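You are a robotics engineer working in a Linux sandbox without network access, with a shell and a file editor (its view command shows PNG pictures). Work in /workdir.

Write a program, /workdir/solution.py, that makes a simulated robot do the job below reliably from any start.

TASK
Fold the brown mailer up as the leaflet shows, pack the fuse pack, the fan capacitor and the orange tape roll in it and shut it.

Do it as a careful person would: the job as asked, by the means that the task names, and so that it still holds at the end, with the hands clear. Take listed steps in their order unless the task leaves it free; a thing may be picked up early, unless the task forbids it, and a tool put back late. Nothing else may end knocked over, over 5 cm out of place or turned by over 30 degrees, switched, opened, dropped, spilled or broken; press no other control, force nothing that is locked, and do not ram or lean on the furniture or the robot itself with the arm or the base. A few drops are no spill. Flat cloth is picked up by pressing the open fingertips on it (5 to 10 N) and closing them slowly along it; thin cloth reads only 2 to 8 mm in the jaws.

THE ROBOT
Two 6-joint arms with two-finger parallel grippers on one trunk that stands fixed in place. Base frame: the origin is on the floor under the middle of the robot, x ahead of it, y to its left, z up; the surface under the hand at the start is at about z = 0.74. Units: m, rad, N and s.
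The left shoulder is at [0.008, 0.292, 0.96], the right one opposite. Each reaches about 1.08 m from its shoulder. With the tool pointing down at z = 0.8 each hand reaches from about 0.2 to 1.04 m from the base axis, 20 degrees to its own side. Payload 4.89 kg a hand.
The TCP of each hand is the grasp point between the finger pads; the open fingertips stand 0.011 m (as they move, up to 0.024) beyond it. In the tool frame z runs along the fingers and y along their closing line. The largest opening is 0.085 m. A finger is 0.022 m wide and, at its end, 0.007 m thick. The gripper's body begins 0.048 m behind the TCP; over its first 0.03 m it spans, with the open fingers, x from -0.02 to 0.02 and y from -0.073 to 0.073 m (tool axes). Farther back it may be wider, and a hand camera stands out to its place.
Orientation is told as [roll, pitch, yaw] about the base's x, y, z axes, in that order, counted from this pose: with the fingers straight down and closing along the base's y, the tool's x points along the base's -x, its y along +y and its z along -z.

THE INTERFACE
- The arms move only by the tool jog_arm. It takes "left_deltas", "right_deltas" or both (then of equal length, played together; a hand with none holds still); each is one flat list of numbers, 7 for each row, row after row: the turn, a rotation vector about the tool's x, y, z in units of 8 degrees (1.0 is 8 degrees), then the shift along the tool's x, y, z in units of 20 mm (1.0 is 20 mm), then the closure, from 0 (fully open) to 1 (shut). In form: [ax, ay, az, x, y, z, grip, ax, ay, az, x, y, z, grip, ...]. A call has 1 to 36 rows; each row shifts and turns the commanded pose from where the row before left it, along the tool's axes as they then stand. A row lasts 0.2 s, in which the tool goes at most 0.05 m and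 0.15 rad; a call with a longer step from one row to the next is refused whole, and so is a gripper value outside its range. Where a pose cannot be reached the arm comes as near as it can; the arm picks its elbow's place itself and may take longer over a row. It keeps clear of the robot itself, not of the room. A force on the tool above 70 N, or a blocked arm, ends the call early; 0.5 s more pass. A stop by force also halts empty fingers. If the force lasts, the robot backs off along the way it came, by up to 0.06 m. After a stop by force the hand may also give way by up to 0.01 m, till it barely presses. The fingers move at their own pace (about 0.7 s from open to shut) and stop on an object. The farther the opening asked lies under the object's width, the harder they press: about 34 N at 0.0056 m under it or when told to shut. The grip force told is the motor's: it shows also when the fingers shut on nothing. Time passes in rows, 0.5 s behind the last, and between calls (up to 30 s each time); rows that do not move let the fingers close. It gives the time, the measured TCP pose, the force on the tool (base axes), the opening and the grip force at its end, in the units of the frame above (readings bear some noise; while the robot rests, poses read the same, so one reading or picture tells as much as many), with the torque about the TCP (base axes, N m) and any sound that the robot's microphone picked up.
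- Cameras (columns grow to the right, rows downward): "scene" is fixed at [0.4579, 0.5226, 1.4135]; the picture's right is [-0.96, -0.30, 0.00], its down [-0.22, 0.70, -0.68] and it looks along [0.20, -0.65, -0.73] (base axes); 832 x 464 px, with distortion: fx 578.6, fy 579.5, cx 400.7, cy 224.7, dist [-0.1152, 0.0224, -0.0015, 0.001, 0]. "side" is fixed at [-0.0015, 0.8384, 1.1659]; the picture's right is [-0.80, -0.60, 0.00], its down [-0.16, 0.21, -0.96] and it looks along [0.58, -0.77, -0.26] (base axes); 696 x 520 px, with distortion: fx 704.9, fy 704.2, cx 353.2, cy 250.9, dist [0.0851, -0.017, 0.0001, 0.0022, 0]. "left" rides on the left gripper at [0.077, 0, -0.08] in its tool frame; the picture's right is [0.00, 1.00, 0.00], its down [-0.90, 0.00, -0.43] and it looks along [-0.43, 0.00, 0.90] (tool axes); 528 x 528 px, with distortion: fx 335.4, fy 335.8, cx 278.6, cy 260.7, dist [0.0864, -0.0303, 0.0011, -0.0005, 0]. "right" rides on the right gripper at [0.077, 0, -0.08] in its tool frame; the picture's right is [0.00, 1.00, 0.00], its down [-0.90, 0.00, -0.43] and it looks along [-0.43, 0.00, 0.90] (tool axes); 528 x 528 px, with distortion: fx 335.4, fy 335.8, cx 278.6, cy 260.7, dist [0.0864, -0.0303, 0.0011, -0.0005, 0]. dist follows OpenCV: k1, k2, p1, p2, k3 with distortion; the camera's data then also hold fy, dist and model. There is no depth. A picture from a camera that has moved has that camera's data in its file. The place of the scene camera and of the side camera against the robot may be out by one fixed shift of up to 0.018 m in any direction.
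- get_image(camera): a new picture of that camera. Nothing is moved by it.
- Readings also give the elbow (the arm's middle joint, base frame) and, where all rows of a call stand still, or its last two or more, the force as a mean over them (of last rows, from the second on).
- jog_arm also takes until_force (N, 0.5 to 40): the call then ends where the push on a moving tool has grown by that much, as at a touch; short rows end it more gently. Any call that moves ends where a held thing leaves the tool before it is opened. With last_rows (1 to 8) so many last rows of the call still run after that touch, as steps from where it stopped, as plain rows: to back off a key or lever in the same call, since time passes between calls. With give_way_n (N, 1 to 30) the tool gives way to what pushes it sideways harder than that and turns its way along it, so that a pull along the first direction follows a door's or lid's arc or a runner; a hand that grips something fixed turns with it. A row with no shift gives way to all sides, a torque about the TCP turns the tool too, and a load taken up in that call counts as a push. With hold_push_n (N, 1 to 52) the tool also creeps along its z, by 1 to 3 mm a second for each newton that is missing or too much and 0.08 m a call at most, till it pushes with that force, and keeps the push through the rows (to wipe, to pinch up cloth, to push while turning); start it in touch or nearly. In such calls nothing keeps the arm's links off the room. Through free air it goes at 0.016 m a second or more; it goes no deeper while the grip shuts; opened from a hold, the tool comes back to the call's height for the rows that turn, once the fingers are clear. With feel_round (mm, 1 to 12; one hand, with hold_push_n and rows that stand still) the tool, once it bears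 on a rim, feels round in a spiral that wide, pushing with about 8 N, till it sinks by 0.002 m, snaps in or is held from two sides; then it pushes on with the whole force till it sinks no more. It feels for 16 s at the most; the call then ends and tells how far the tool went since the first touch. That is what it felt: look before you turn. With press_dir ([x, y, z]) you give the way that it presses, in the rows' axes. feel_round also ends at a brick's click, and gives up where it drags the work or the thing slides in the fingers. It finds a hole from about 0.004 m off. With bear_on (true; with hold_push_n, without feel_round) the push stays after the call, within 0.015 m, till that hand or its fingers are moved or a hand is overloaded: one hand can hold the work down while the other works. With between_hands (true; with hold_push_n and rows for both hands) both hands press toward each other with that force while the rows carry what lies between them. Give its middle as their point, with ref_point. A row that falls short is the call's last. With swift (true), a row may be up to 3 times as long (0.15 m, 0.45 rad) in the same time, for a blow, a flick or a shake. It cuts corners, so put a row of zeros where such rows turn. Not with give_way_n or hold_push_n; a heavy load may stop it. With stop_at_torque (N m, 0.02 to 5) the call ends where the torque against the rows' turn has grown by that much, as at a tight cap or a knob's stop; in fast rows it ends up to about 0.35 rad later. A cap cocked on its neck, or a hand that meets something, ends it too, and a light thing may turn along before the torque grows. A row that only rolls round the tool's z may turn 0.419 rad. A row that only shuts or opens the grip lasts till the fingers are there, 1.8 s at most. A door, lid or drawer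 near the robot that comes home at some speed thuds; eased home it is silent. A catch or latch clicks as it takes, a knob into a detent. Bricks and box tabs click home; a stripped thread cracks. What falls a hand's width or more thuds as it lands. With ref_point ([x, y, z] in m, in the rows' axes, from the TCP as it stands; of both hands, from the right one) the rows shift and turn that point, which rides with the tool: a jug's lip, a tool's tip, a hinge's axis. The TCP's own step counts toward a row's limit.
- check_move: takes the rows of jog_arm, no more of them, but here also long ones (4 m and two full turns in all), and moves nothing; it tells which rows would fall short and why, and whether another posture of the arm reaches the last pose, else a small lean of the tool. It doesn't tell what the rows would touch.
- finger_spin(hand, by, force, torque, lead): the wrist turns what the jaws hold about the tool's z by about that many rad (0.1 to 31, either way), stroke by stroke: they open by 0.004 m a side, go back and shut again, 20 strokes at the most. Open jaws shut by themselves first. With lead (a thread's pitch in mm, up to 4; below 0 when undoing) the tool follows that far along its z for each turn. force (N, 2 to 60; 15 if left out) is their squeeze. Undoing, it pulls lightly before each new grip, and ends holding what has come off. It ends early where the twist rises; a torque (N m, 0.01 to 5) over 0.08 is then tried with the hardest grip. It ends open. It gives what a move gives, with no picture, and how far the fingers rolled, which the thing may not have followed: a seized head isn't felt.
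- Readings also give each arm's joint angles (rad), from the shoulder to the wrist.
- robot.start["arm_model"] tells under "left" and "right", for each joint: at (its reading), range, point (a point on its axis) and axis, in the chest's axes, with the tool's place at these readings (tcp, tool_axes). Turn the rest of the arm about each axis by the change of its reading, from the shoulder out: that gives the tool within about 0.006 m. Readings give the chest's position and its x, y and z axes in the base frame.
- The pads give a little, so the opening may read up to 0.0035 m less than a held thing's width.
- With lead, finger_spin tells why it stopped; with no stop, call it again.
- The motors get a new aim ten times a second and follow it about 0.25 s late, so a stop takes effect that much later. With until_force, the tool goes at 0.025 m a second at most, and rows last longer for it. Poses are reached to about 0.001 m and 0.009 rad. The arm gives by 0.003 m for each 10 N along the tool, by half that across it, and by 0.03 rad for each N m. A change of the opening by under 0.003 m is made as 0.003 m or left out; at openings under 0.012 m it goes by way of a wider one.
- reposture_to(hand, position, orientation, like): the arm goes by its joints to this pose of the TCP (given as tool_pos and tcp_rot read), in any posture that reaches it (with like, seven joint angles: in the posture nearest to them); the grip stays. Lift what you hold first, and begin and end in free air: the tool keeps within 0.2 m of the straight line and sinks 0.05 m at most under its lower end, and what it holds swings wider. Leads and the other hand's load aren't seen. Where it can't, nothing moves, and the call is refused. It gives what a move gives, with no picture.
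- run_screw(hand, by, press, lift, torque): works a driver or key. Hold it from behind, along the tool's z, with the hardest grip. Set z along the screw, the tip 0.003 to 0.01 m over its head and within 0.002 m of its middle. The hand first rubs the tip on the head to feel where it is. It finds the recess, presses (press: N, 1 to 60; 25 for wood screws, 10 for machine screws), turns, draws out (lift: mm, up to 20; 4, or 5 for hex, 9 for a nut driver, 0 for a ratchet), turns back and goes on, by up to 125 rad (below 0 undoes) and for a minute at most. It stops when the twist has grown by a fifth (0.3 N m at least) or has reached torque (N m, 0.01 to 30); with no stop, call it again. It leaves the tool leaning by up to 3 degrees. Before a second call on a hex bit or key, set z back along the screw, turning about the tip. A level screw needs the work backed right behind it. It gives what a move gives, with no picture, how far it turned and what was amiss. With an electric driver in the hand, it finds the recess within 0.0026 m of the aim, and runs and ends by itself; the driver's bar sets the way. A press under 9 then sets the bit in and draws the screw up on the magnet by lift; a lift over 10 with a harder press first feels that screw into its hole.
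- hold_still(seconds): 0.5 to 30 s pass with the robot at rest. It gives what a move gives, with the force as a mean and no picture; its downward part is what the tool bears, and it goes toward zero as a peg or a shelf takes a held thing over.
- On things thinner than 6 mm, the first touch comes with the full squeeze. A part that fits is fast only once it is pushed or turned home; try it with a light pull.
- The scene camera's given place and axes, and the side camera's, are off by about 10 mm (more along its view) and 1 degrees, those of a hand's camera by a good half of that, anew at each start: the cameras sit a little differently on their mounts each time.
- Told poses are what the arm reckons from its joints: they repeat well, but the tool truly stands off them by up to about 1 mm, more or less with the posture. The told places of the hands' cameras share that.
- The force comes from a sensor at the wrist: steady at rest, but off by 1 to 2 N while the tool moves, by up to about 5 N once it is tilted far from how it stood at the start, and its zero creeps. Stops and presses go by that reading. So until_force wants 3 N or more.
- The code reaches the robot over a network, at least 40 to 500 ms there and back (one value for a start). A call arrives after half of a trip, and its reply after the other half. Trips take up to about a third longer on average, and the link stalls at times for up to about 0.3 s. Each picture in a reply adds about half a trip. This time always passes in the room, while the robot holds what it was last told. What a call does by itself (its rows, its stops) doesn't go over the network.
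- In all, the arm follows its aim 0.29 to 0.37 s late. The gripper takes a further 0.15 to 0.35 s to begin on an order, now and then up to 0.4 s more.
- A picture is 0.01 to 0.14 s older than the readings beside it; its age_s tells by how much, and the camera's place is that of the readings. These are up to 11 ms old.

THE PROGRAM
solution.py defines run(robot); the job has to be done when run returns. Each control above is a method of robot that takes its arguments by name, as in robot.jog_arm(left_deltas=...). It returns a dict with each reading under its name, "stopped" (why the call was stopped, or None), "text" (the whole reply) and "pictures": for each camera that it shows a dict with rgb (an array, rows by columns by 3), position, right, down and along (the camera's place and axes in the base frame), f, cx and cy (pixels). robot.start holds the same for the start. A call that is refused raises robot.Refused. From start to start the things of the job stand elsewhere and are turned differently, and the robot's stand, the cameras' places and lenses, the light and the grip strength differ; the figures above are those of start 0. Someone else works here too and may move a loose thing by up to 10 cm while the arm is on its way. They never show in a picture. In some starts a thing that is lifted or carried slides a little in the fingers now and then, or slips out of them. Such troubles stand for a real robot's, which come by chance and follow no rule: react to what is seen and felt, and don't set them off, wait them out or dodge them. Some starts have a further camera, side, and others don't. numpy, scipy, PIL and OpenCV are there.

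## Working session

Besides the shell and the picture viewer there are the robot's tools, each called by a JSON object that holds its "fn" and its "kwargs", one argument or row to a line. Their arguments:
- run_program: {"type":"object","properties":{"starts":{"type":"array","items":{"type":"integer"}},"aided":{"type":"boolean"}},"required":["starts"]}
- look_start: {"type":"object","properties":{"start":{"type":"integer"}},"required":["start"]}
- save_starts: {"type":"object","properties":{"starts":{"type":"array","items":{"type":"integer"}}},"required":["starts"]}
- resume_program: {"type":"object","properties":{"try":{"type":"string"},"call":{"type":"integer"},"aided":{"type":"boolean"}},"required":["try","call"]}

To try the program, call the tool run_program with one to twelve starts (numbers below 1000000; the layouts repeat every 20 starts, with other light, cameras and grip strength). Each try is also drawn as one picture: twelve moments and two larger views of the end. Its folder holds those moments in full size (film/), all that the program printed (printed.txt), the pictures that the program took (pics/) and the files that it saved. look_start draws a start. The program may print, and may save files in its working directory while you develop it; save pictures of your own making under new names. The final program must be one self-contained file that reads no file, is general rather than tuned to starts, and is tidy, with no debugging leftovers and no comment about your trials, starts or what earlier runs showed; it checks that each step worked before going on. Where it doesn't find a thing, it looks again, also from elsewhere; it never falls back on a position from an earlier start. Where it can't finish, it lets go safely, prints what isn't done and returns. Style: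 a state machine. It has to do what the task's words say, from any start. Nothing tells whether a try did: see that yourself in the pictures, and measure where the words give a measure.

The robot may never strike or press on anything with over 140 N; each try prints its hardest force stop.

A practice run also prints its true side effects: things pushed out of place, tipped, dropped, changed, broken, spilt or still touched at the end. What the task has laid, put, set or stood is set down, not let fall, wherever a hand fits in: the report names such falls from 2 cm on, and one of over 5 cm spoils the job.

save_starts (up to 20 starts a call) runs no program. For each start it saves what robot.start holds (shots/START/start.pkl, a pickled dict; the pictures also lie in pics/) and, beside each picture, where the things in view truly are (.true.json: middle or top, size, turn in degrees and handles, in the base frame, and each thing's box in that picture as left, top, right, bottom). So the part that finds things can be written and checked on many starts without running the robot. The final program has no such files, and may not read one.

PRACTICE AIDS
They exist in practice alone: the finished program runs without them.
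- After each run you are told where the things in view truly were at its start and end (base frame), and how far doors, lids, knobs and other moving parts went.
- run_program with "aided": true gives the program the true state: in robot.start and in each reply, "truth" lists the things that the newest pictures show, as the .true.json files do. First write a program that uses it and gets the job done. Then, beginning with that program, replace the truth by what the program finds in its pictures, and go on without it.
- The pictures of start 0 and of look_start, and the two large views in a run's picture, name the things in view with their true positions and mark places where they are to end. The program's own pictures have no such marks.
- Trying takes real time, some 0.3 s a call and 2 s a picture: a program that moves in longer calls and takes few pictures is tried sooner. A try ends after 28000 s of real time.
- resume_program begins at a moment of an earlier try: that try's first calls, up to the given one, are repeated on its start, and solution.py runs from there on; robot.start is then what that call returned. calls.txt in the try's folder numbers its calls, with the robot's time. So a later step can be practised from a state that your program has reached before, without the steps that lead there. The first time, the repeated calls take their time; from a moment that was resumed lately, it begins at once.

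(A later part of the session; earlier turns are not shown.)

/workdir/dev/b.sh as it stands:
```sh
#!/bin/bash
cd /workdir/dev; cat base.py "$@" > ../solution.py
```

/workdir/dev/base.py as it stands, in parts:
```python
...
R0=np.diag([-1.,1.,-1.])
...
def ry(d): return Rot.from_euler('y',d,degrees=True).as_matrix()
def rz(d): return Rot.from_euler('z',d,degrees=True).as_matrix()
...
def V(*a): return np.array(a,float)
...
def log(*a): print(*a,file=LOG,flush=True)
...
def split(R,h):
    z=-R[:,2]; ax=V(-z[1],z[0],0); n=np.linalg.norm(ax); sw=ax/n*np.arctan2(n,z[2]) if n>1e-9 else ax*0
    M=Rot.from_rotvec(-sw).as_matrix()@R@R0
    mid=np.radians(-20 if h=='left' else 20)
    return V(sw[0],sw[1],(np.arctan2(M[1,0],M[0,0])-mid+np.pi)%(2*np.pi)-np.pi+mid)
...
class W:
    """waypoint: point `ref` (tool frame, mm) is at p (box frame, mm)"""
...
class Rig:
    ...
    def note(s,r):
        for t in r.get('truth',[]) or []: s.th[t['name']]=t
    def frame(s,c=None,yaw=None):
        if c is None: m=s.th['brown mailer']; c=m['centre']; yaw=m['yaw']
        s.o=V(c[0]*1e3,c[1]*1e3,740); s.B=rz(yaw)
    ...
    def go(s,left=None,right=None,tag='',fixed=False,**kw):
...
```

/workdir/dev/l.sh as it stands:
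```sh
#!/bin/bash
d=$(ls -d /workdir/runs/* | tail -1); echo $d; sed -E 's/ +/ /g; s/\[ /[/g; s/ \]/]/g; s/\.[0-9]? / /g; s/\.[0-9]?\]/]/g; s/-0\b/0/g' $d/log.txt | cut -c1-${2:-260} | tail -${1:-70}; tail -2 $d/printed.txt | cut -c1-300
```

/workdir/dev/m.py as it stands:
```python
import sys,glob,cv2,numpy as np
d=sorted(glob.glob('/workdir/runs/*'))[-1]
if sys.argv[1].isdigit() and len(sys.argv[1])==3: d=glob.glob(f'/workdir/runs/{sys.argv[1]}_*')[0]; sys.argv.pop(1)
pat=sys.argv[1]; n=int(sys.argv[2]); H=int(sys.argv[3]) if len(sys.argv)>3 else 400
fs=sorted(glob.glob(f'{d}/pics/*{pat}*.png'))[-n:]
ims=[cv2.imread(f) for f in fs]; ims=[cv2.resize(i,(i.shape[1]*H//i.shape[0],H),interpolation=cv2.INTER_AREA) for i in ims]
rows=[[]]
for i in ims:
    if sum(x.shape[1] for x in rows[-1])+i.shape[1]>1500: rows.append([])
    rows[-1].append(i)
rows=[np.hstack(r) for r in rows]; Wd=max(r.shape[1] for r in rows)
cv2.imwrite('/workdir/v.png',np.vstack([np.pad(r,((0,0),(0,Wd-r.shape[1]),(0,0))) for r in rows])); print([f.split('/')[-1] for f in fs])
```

```bash
cd /workdir; dev/l.sh 60 300 | sed -E 's/ [lr](fe|be|o|t|i)[0-9]+//g'; python3 dev/m.py s 10 240
```

```text
/workdir/runs/036_start3
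over r: [14 73 207] e[0 0 0] F [0 0 -1] [0 0 0] F90 B89 L-8 lw93 rw94 |[0 -2 2] -92 t0 
pinch r: [14 73 207] e[0 0 0] F [0 0 0] [0 0 0] F90 B89 L-8 lw93 rw94 |[0 -2 2] -92 t0 
T31.666666666666668 r: [14 77 204] e[0 0 1] F [1 2 0] [-1 -1 2] F90 B87 L-11 T28 lw93 rw94 |[1 -1 2] -92 t0 
T63.333333333333336 r: [14 81 195] e[0 -1 2] F [2 3 0] [-1 0 3] F90 B85 L-18 T60 lw93 rw94 |[1 -1 2] -92 t0 
T95 r: [14 88 178] e[0 -1 3] F [2 2 0] [-1 0 2] F90 B85 L-26 T92 lw93 rw94 |[1 -1 2] -92 t0 
wait F [2 2 0] [-1 0 2] F90 B85 L-26 T92 lw93 rw94 |[1 -1 2] -92 t0
ret r: [14 35 198] e[0 0 0] F [0 0 0] [0 1 -1] F90 B90 L-4 T54 lw93 rw94 |[0 -2 2] -92 t0 
out r: [14 -14 239] e[0 0 0] F [0 0 0] [0 1 -2] F90 B90 L-8 T51 lw93 rw94 |[0 -2 2] -92 t0 
off l: [-149 -19 150] e[0 0 0] F [1 1 -1] [0 1 -2] F90 B90 L-8 T51 lw93 rw94 |[0 -2 1] -92 t0 
pin l: [-91 0 74] e[0 0 2] F [0 0 5] [0 1 -1] F90 B90 L-8 T51 lw93 rw94 |[0 -2 1] -92 t0 
servo l: [-118 0 78] e[0 0 6] F [0 -2 16] [0 1 -1] F90 B90 L-8 T51 lw93 rw94 |[0 -2 1] -92 t0 
servo l: [-118 0 77] e[0 0 7] F [0 -3 21] [0 1 -1] F90 B90 L-8 T51 lw93 rw94 |[0 -2 1] -92 t0 
behind r: [44 108 140] e[0 -1 0] F [0 -2 21] [-1 0 1] F90 B90 L-8 T51 lw93 rw94 |[0 -2 1] -92 t0 
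lid100 r: [34 51 157] e[0 0 0] F [0 -2 21] [0 1 1] F90 B91 L6 T51 lw93 rw94 |[0 -2 2] -92 t0 
lid120 r: [25 22 150] e[0 1 0] F [0 -1 21] [1 3 1] F90 B91 L26 T51 lw93 rw94 |[0 -2 2] -92 t0 
lid136 r: [18 1 137] e[0 0 0] F [0 -2 21] [0 2 2] B91 L43 T51 lw93 rw94 |[0 -2 1] -92 t0 
rel r: [18 21 186] e[0 0 0] F [0 -2 21] [0 0 0] F90 B91 L20 T51 lw93 rw94 |[0 -2 2] -92 t0 
open r: [0 0 170] e[0 0 0] F [0 -2 21] [0 -1 2] F90 B91 L20 T51 lw93 rw94 |[0 -2 1] -92 t0 
(45, 50, 30, 45) r: [0 -29 137] e[0 0 0] F [0 -2 21] [0 0 2] F90 B91 L39 T58 lw93 rw94 |[0 -2 1] -92 t0 
(45, 80, 30, 45) r: [0 -27 126] e[0 0 0] F [0 -1 21] [0 0 2] F90 B91 L43 T79 lw93 rw94 |[0 -2 1] -92 t0 
(45, 104, 30, 45) r: [0 -20 121] e[0 0 1] F [0 -1 20] [0 -2 2] F90 B91 L43 T104 lw93 rw94 |[0 -2 1] -92 t0 
(45, 116, 30, 45) r: [0 -16 118] e[0 0 1] F [0 -1 21] [0 -1 2] F90 B90 L45 T117 lw93 rw94 |[0 -2 1] -92 t0 
(30, 114, 30, 42) r: [0 -25 100] e[0 0 1] F [0 -1 21] [0 0 2] F90 B91 L55 T115 lw93 rw94 |[0 -2 1] -92 t0 
(22, 15, 60, 30) r: [0 -13 105] e[0 0 1] F [0 -1 21] [1 1 2] F89 L62 T107 lw93 rw94 |[0 -2 1] -92 t0 
(8, 0) r: [0 -23 87] e[0 0 0] F [0 -1 20] [0 0 2] F89 L79 T99 lw93 rw94 |[0 -2 1] -92 t0 
(0, 0) r: [0 -24 76] e[0 0 0] F [0 -1 21] [0 0 2] F89 L88 T92 lw93 rw94 |[0 -2 1] -92 t0 
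(-2, 0) r: [0 -24 73] e[0 0 0] F [0 -1 20] [0 0 2] F89 L90 T90 lw93 rw94 |[0 -2 1] -92 t0 
wait F [0 -1 20] [0 0 2] F89 L90 T90 lw93 rw94 |[0 -2 1] -92 t0
up r: [0 -24 136] e[0 0 0] F [0 -1 20] [0 0 0] F89 B91 L90 T90 lw93 rw94 |[0 -2 1] -92 t0 
wait F [0 -1 21] [0 0 0] F89 B91 L90 T90 lw93 rw94 |[0 -2 1] -92 t0
wait F [0 2 -1] [0 0 0] L90 lw93 rw94 |[-7 -1 1] -91 t0
['245_scene.png', '246_side.png', '253_scene.png', '254_side.png', '260_scene.png', '261_side.png', '268_scene.png', '269_side.png', '279_scene.png', '280_side.png']
```

View /workdir/v.png

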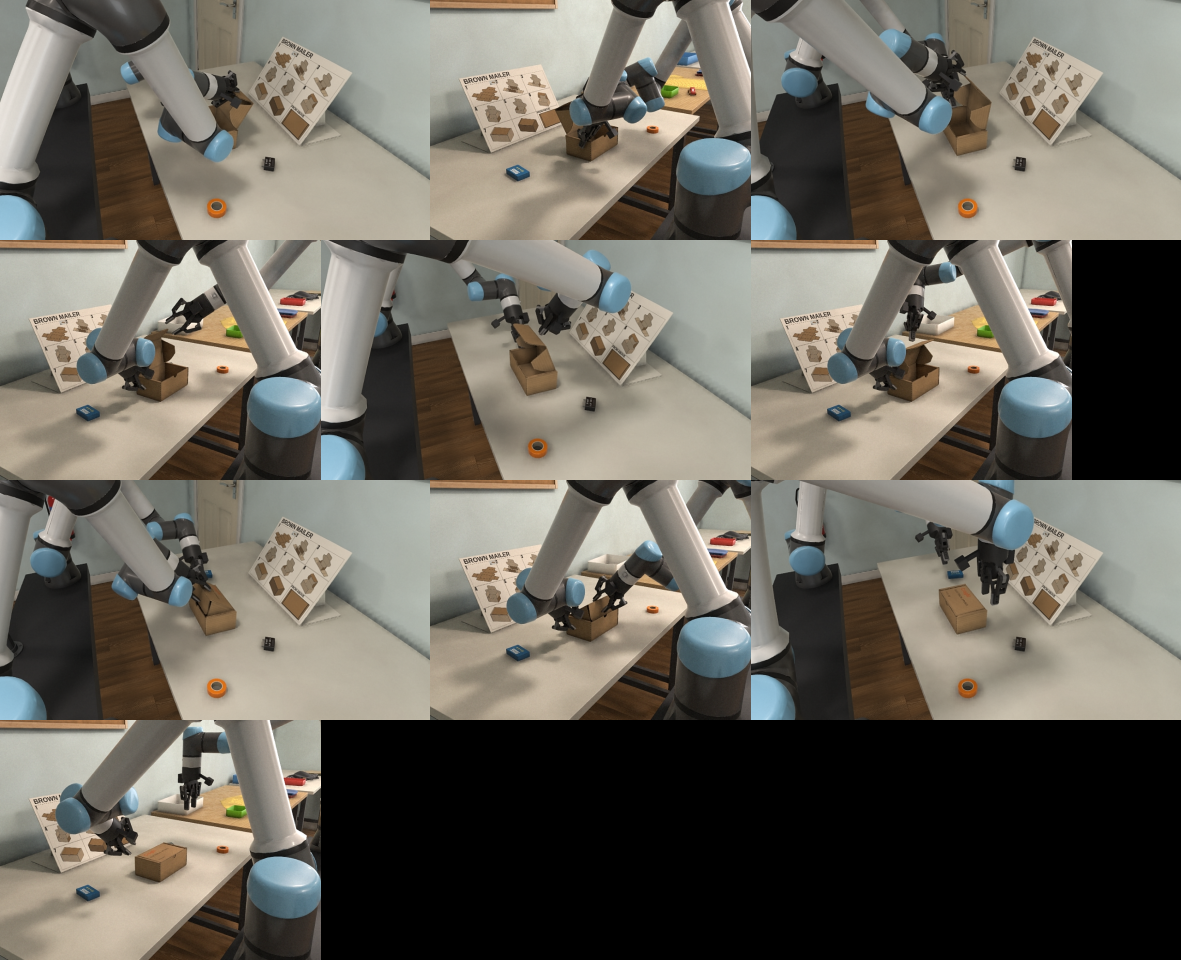

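```bash
cd /workdir; python3 - <<'E'
import json,glob,pickle,numpy as np
for i in range(20):
    th={}
    for f in glob.glob(f'shots/{i}/pics/*.true.json'):
        for t in json.load(open(f))['things']: th[t['name']]=t
    s=pickle.load(open(f'shots/{i}/start.pkl','rb'))
    o=f"{i:2d} "
    for n in ('brown mailer','fuse pack','fan capacitor','orange tape roll','mailer leaflet'):
        t=th.get(n); o+=(f"{n.split()[1][:4]} {t['centre'][0]:.2f},{t['centre'][1]:+.2f} {t['yaw']:4.0f} | " if t else f'{n[:4]} none | ')
    print(o, {tuple(t['size']) for n,t in th.items() if n in('brown mailer',)}, th['brown mailer']['centre'][2], np.round(s['left_tool_pos'],2),np.round(s['right_tool_pos'],2), [n for n in th if 'mailer' not in n and n not in ('fuse pack','fan capacitor','orange tape roll')])
print(s.keys())
E
```

```text
 0 mail 0.70,-0.20  -40 | pack 0.55,+0.17   85 | capa 0.65,-0.41 -152 | tape 0.81,-0.45    2 | mail none |  {(0.186, 0.108, 0.003)} 0.741 [0.56 0.08 1.08] [ 0.54 -0.53  1.04] []
 1 mail 0.63,-0.20  -19 | pack 0.64,+0.27  113 | capa 0.53,-0.42 -110 | tape 0.85,-0.38   70 | mail none |  {(0.186, 0.108, 0.003)} 0.741 [0.55 0.09 0.98] [ 0.54 -0.51  1.02] []
 2 mail 0.62,-0.08  -67 | pack 0.74,+0.40 -167 | capa 0.61,-0.32  147 | tape 0.83,-0.35  -52 | mail none |  {(0.186, 0.108, 0.003)} 0.741 [0.55 0.11 1.02] [ 0.59 -0.36  1.08] []
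 3 mail 0.50,-0.00  -92 | pack 0.68,+0.30  -14 | capa 0.69,-0.22   53 | tape 0.46,-0.31  -75 | leaf 0.96,+0.02  -94 |  {(0.186, 0.108, 0.003)} 0.741 [0.69 0.27 0.98] [ 0.69 -0.36  1.06] []
 4 mail 0.53,-0.02 -142 | pack 0.61,+0.22  114 | capa 0.63,-0.37   77 | tape 0.58,-0.28  131 | mail none |  {(0.186, 0.108, 0.003)} 0.741 [0.55 0.11 1.08] [ 0.6  -0.39  0.99] []
 5 mail 0.47,+0.06  -92 | pack 0.60,+0.29   84 | capa 0.62,-0.32  -41 | tape 0.48,-0.38   74 | mail none |  {(0.186, 0.108, 0.003)} 0.741 [0.57 0.19 1.01] [ 0.59 -0.35  1.04] []
 6 mail 0.64,-0.01  -72 | pack 0.78,+0.28  -42 | capa 0.83,-0.19  -21 | tape 0.76,-0.34  136 | mail none |  {(0.186, 0.108, 0.003)} 0.741 [0.62 0.15 1.06] [ 0.6  -0.36  1.04] []
 7 mail 0.57,+0.07  -41 | pack 0.73,+0.42  128 | capa 0.48,-0.18   -2 | tape 0.72,-0.24   60 | mail none |  {(0.186, 0.108, 0.003)} 0.741 [0.64 0.31 0.99] [ 0.53 -0.19  1.06] []
 8 mail 0.68,-0.02 -115 | pack 0.68,+0.29  149 | capa 0.70,-0.32  123 | tape 0.65,-0.43   76 | mail none |  {(0.186, 0.108, 0.003)} 0.741 [0.7  0.25 0.99] [ 0.59 -0.4   1.08] []
 9 mail 0.58,+0.03  -26 | pack 0.67,+0.46   42 | capa 0.83,-0.18 -125 | tape 0.59,-0.25  116 | leaf 1.01,+0.19 -102 |  {(0.186, 0.108, 0.003)} 0.741 [0.73 0.34 1.  ] [ 0.63 -0.25  1.02] []
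10 mail 0.53,-0.03  -74 | pack 0.52,+0.32  -74 | capa 0.71,-0.24  -49 | tape 0.43,-0.24  -12 | mail none |  {(0.186, 0.108, 0.003)} 0.741 [0.71 0.29 0.99] [ 0.64 -0.36  1.06] []
11 mail 0.65,+0.15  146 | pack 0.71,+0.35   87 | capa 0.63,-0.26  -57 | tape 0.71,-0.32  170 | mail none |  {(0.186, 0.108, 0.003)} 0.741 [0.61 0.26 1.  ] [ 0.64 -0.17  1.04] []
12 mail 0.71,-0.09  -67 | pack 0.80,+0.23   -6 | capa 0.90,-0.21  121 | tape 0.65,-0.35  -28 | mail none |  {(0.186, 0.108, 0.003)} 0.741 [0.72 0.26 0.98] [ 0.58 -0.4   1.08] []
13 mail 0.73,-0.01  -81 | pack 0.58,+0.23 -163 | capa 0.77,-0.35  119 | tape 0.59,-0.18   90 | mail none |  {(0.186, 0.108, 0.003)} 0.741 [0.53 0.17 1.06] [ 0.67 -0.3   0.97] []
14 mail 0.62,-0.07  -76 | pack 0.62,+0.27  -77 | capa 0.51,-0.28 -173 | tape 0.47,-0.18  147 | mail none |  {(0.186, 0.108, 0.003)} 0.741 [0.68 0.24 1.01] [ 0.56 -0.27  1.04] []
15 mail 0.69,-0.03 -108 | pack 0.68,+0.38   59 | capa 0.72,-0.34   44 | tape 0.91,-0.27   26 | mail none |  {(0.186, 0.108, 0.003)} 0.741 [0.54 0.13 1.08] [ 0.64 -0.26  0.99] []
16 mail 0.71,+0.09 -180 | pack 0.68,+0.31  -17 | capa 0.90,-0.43 -145 | tape 0.64,-0.31 -117 | mail none |  {(0.186, 0.108, 0.003)} 0.741 [0.62 0.22 1.06] [ 0.65 -0.36  1.02] []
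17 mail 0.61,-0.10 -104 | pack 0.69,+0.28  144 | capa 0.78,-0.33  -91 | tape 0.85,-0.45 -113 | mail none |  {(0.186, 0.108, 0.003)} 0.741 [0.61 0.15 1.05] [ 0.53 -0.29  1.07] []
18 mail 0.66,-0.07  126 | pack 0.77,+0.17   15 | capa 0.50,-0.38   47 | tape 0.56,-0.49   76 | mail none |  {(0.186, 0.108, 0.003)} 0.741 [0.59 0.13 1.07] [ 0.57 -0.35  1.06] []
19 mail 0.59,-0.05  -69 | pack 0.60,+0.26  -51 | capa 0.54,-0.41  -92 | tape 0.73,-0.40 -160 | mail none |  {(0.186, 0.108, 0.003)} 0.741 [0.55 0.12 1.06] [ 0.52 -0.3   1.07] []
dict_keys(['stopped', 'text', 'time_s', 'left_tool_pos', 'left_tcp_rot', 'left_ft_force', 'left_torque', 'left_width', 'left_grasp_force', 'left_joint angles', 'left_elbow', 'right_tool_pos', 'right_tcp_rot', 'right_ft_force', 'right_torque', 'right_width', 'right_grasp_force', 'right_joint angles', 'right_elbow', 'chest position', 'chest axes', 'pictures', 'arm_model'])
```

View /workdir/all_scene.png

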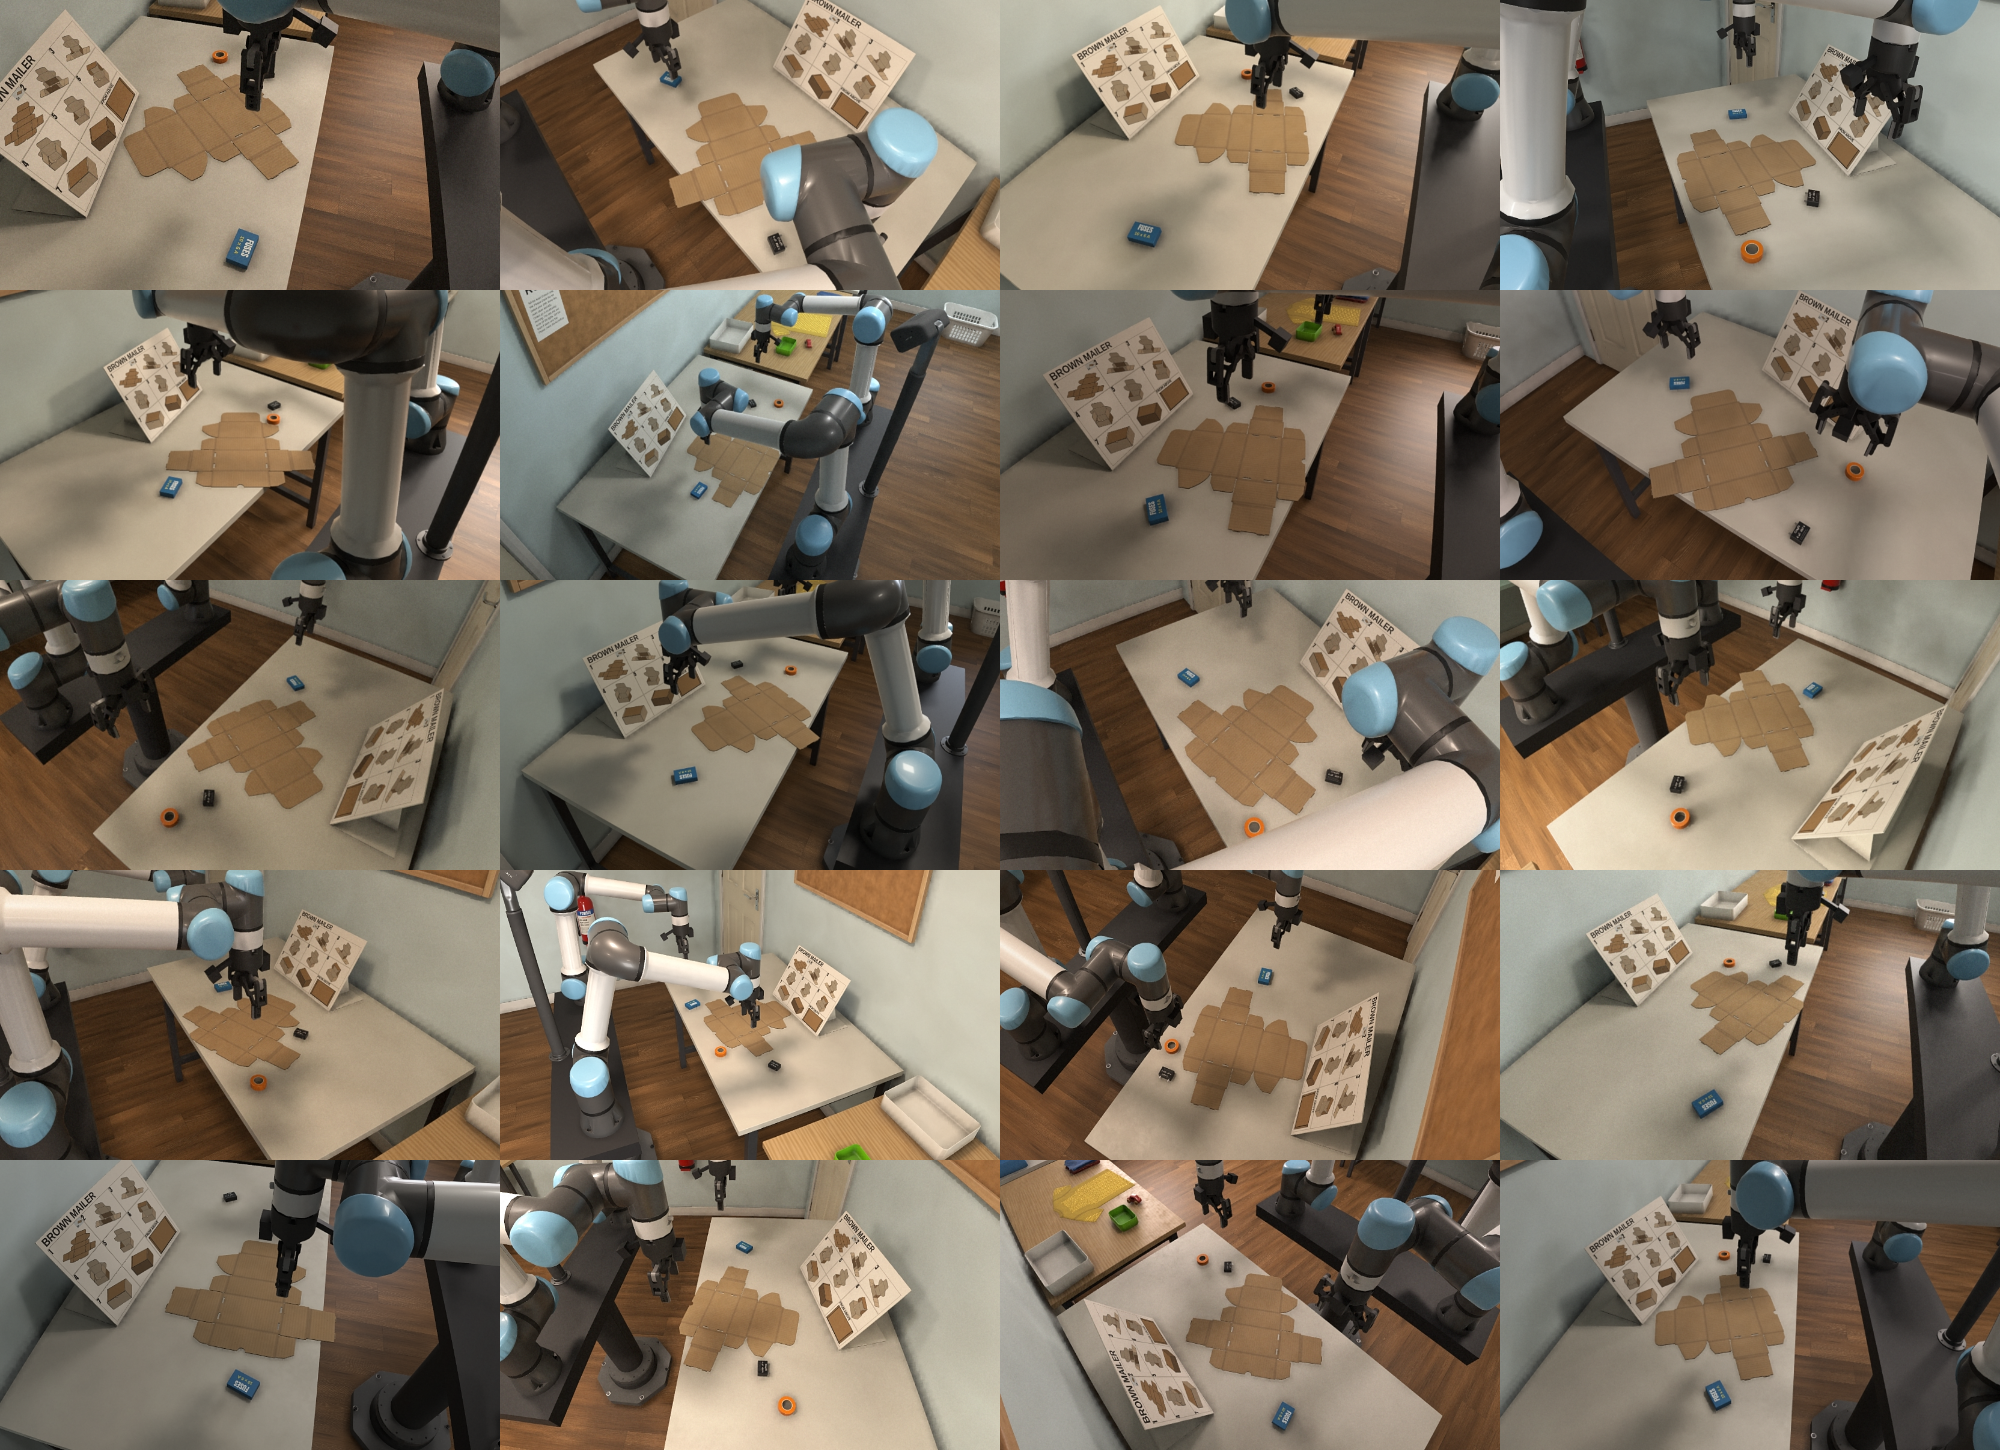

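```bash
cd /workdir/dev; cat > kin.py <<'E'
import numpy as np,pickle
from scipy.spatial.transform import Rotation as Rot
S=pickle.load(open('/workdir/shots/0/start.pkl','rb')); AM=S['arm_model']
if __name__=='__main__':
    for h in AM:
        print(h,AM[h] if not isinstance(AM[h],dict) else {k:v for k,v in AM[h].items()})
        break
E
python3 kin.py
```

```text
left {'at': [0.38275, 0.23702, 0.0, 1.47149, 1.70746, 1.57184, 0.38223], 'range': [[-2.96706, 2.96706], [-1.65806, 1.95477], [0.0, 0.0], [0.03491, 2.86234], [-1.15192, 4.76475], [-2.96706, 2.96706], [-3.05433, 3.05433]], 'point': [[0.06, 0.42, 0.0], [0.0085, 0.292, 0.0], [0.0085, 0.292, 0.0], [0.15, 0.3762, 0.4131], [0.5102, 0.2312, 0.3593], [0.4627, 0.1134, 0.3593], [0.5554, 0.0762, 0.2592]], 'axis': [[0.0, 0.0, -1.0], [0.3735, 0.9276, 0.0], [0.0, 0.0, 0.0], [0.3735, 0.9276, 0.0], [-0.3735, -0.9276, 0.0], [0.9276, -0.3735, -0.0011], [0.0006, -0.0015, 1.0]], 'slides': [False, False, False, False, False, False, False], 'tcp': [0.5554, 0.0764, 0.1171], 'tool_axes': [[-1.0, 0.0005, 0.0006], [0.0005, 1.0, 0.0015], [-0.0006, 0.0015, -1.0]]}
```

```bash
cd /workdir/dev; cat > e17.py <<'E'
CAM=V(77,0,-80)
def view(p,head=0,pitch=0,g=0):
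    return W(p,rz(head)@ry(25.4-pitch)@R0,g,CAM,v=40,w=8)
def run(robot):
    s=Rig(robot); s.frame([0,0],0); D=[]
    def shot(tag,*hs):
        for h in hs:
            q=s.rb.get_image(camera=h); s.note(q)
            D.append(dict(tag=tag,hand=h,pic=q['pictures'][h],truth=q.get('truth'),pos=s.r[h+'_tool_pos'],rot=s.r[h+'_tcp_rot']))
    s.go(left=view((560,270,560),0,8),right=view((560,-270,560),0,8),tag='wide'); shot('wide','left','right')
    s.go(left=view((640,270,520),0,25),right=view((640,-270,520),0,25),tag='far'); shot('far','left','right')
    m=s.th['brown mailer']; c=V(*m['centre'][:2],0)*1e3+rz(m['yaw'])@V(0,60,0)
    for h,k in (('left',1),('right',-1)):
        for hd,z in ((-20,400),(80,400),(-110,330)):
            f=rz(hd*k)@V(1,0,0)
            try: s.go(**{h:view(c+f*z*0.25+V(0,0,z),hd*k,0)},tag=f'{h}{hd}'); shot('blank',h)
            except Exception as e: log('fail',h,hd); s.cmd={}
        s.go(**{h:view((560,k*400,400),0,0)},tag='away')
    for n in ('fuse pack','fan capacitor','orange tape roll'):
        if n not in s.th: continue
        c=V(*s.th[n]['centre'][:2],0)*1e3; h='left' if c[1]>0 else 'right'
        s.go(**{h:view(c+V(15,0,230),0,0)},tag=n); shot(n,h)
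    pickle.dump(D,open('data.pkl','wb'))
E
./b.sh e17.py
```

```text
(no output)
```

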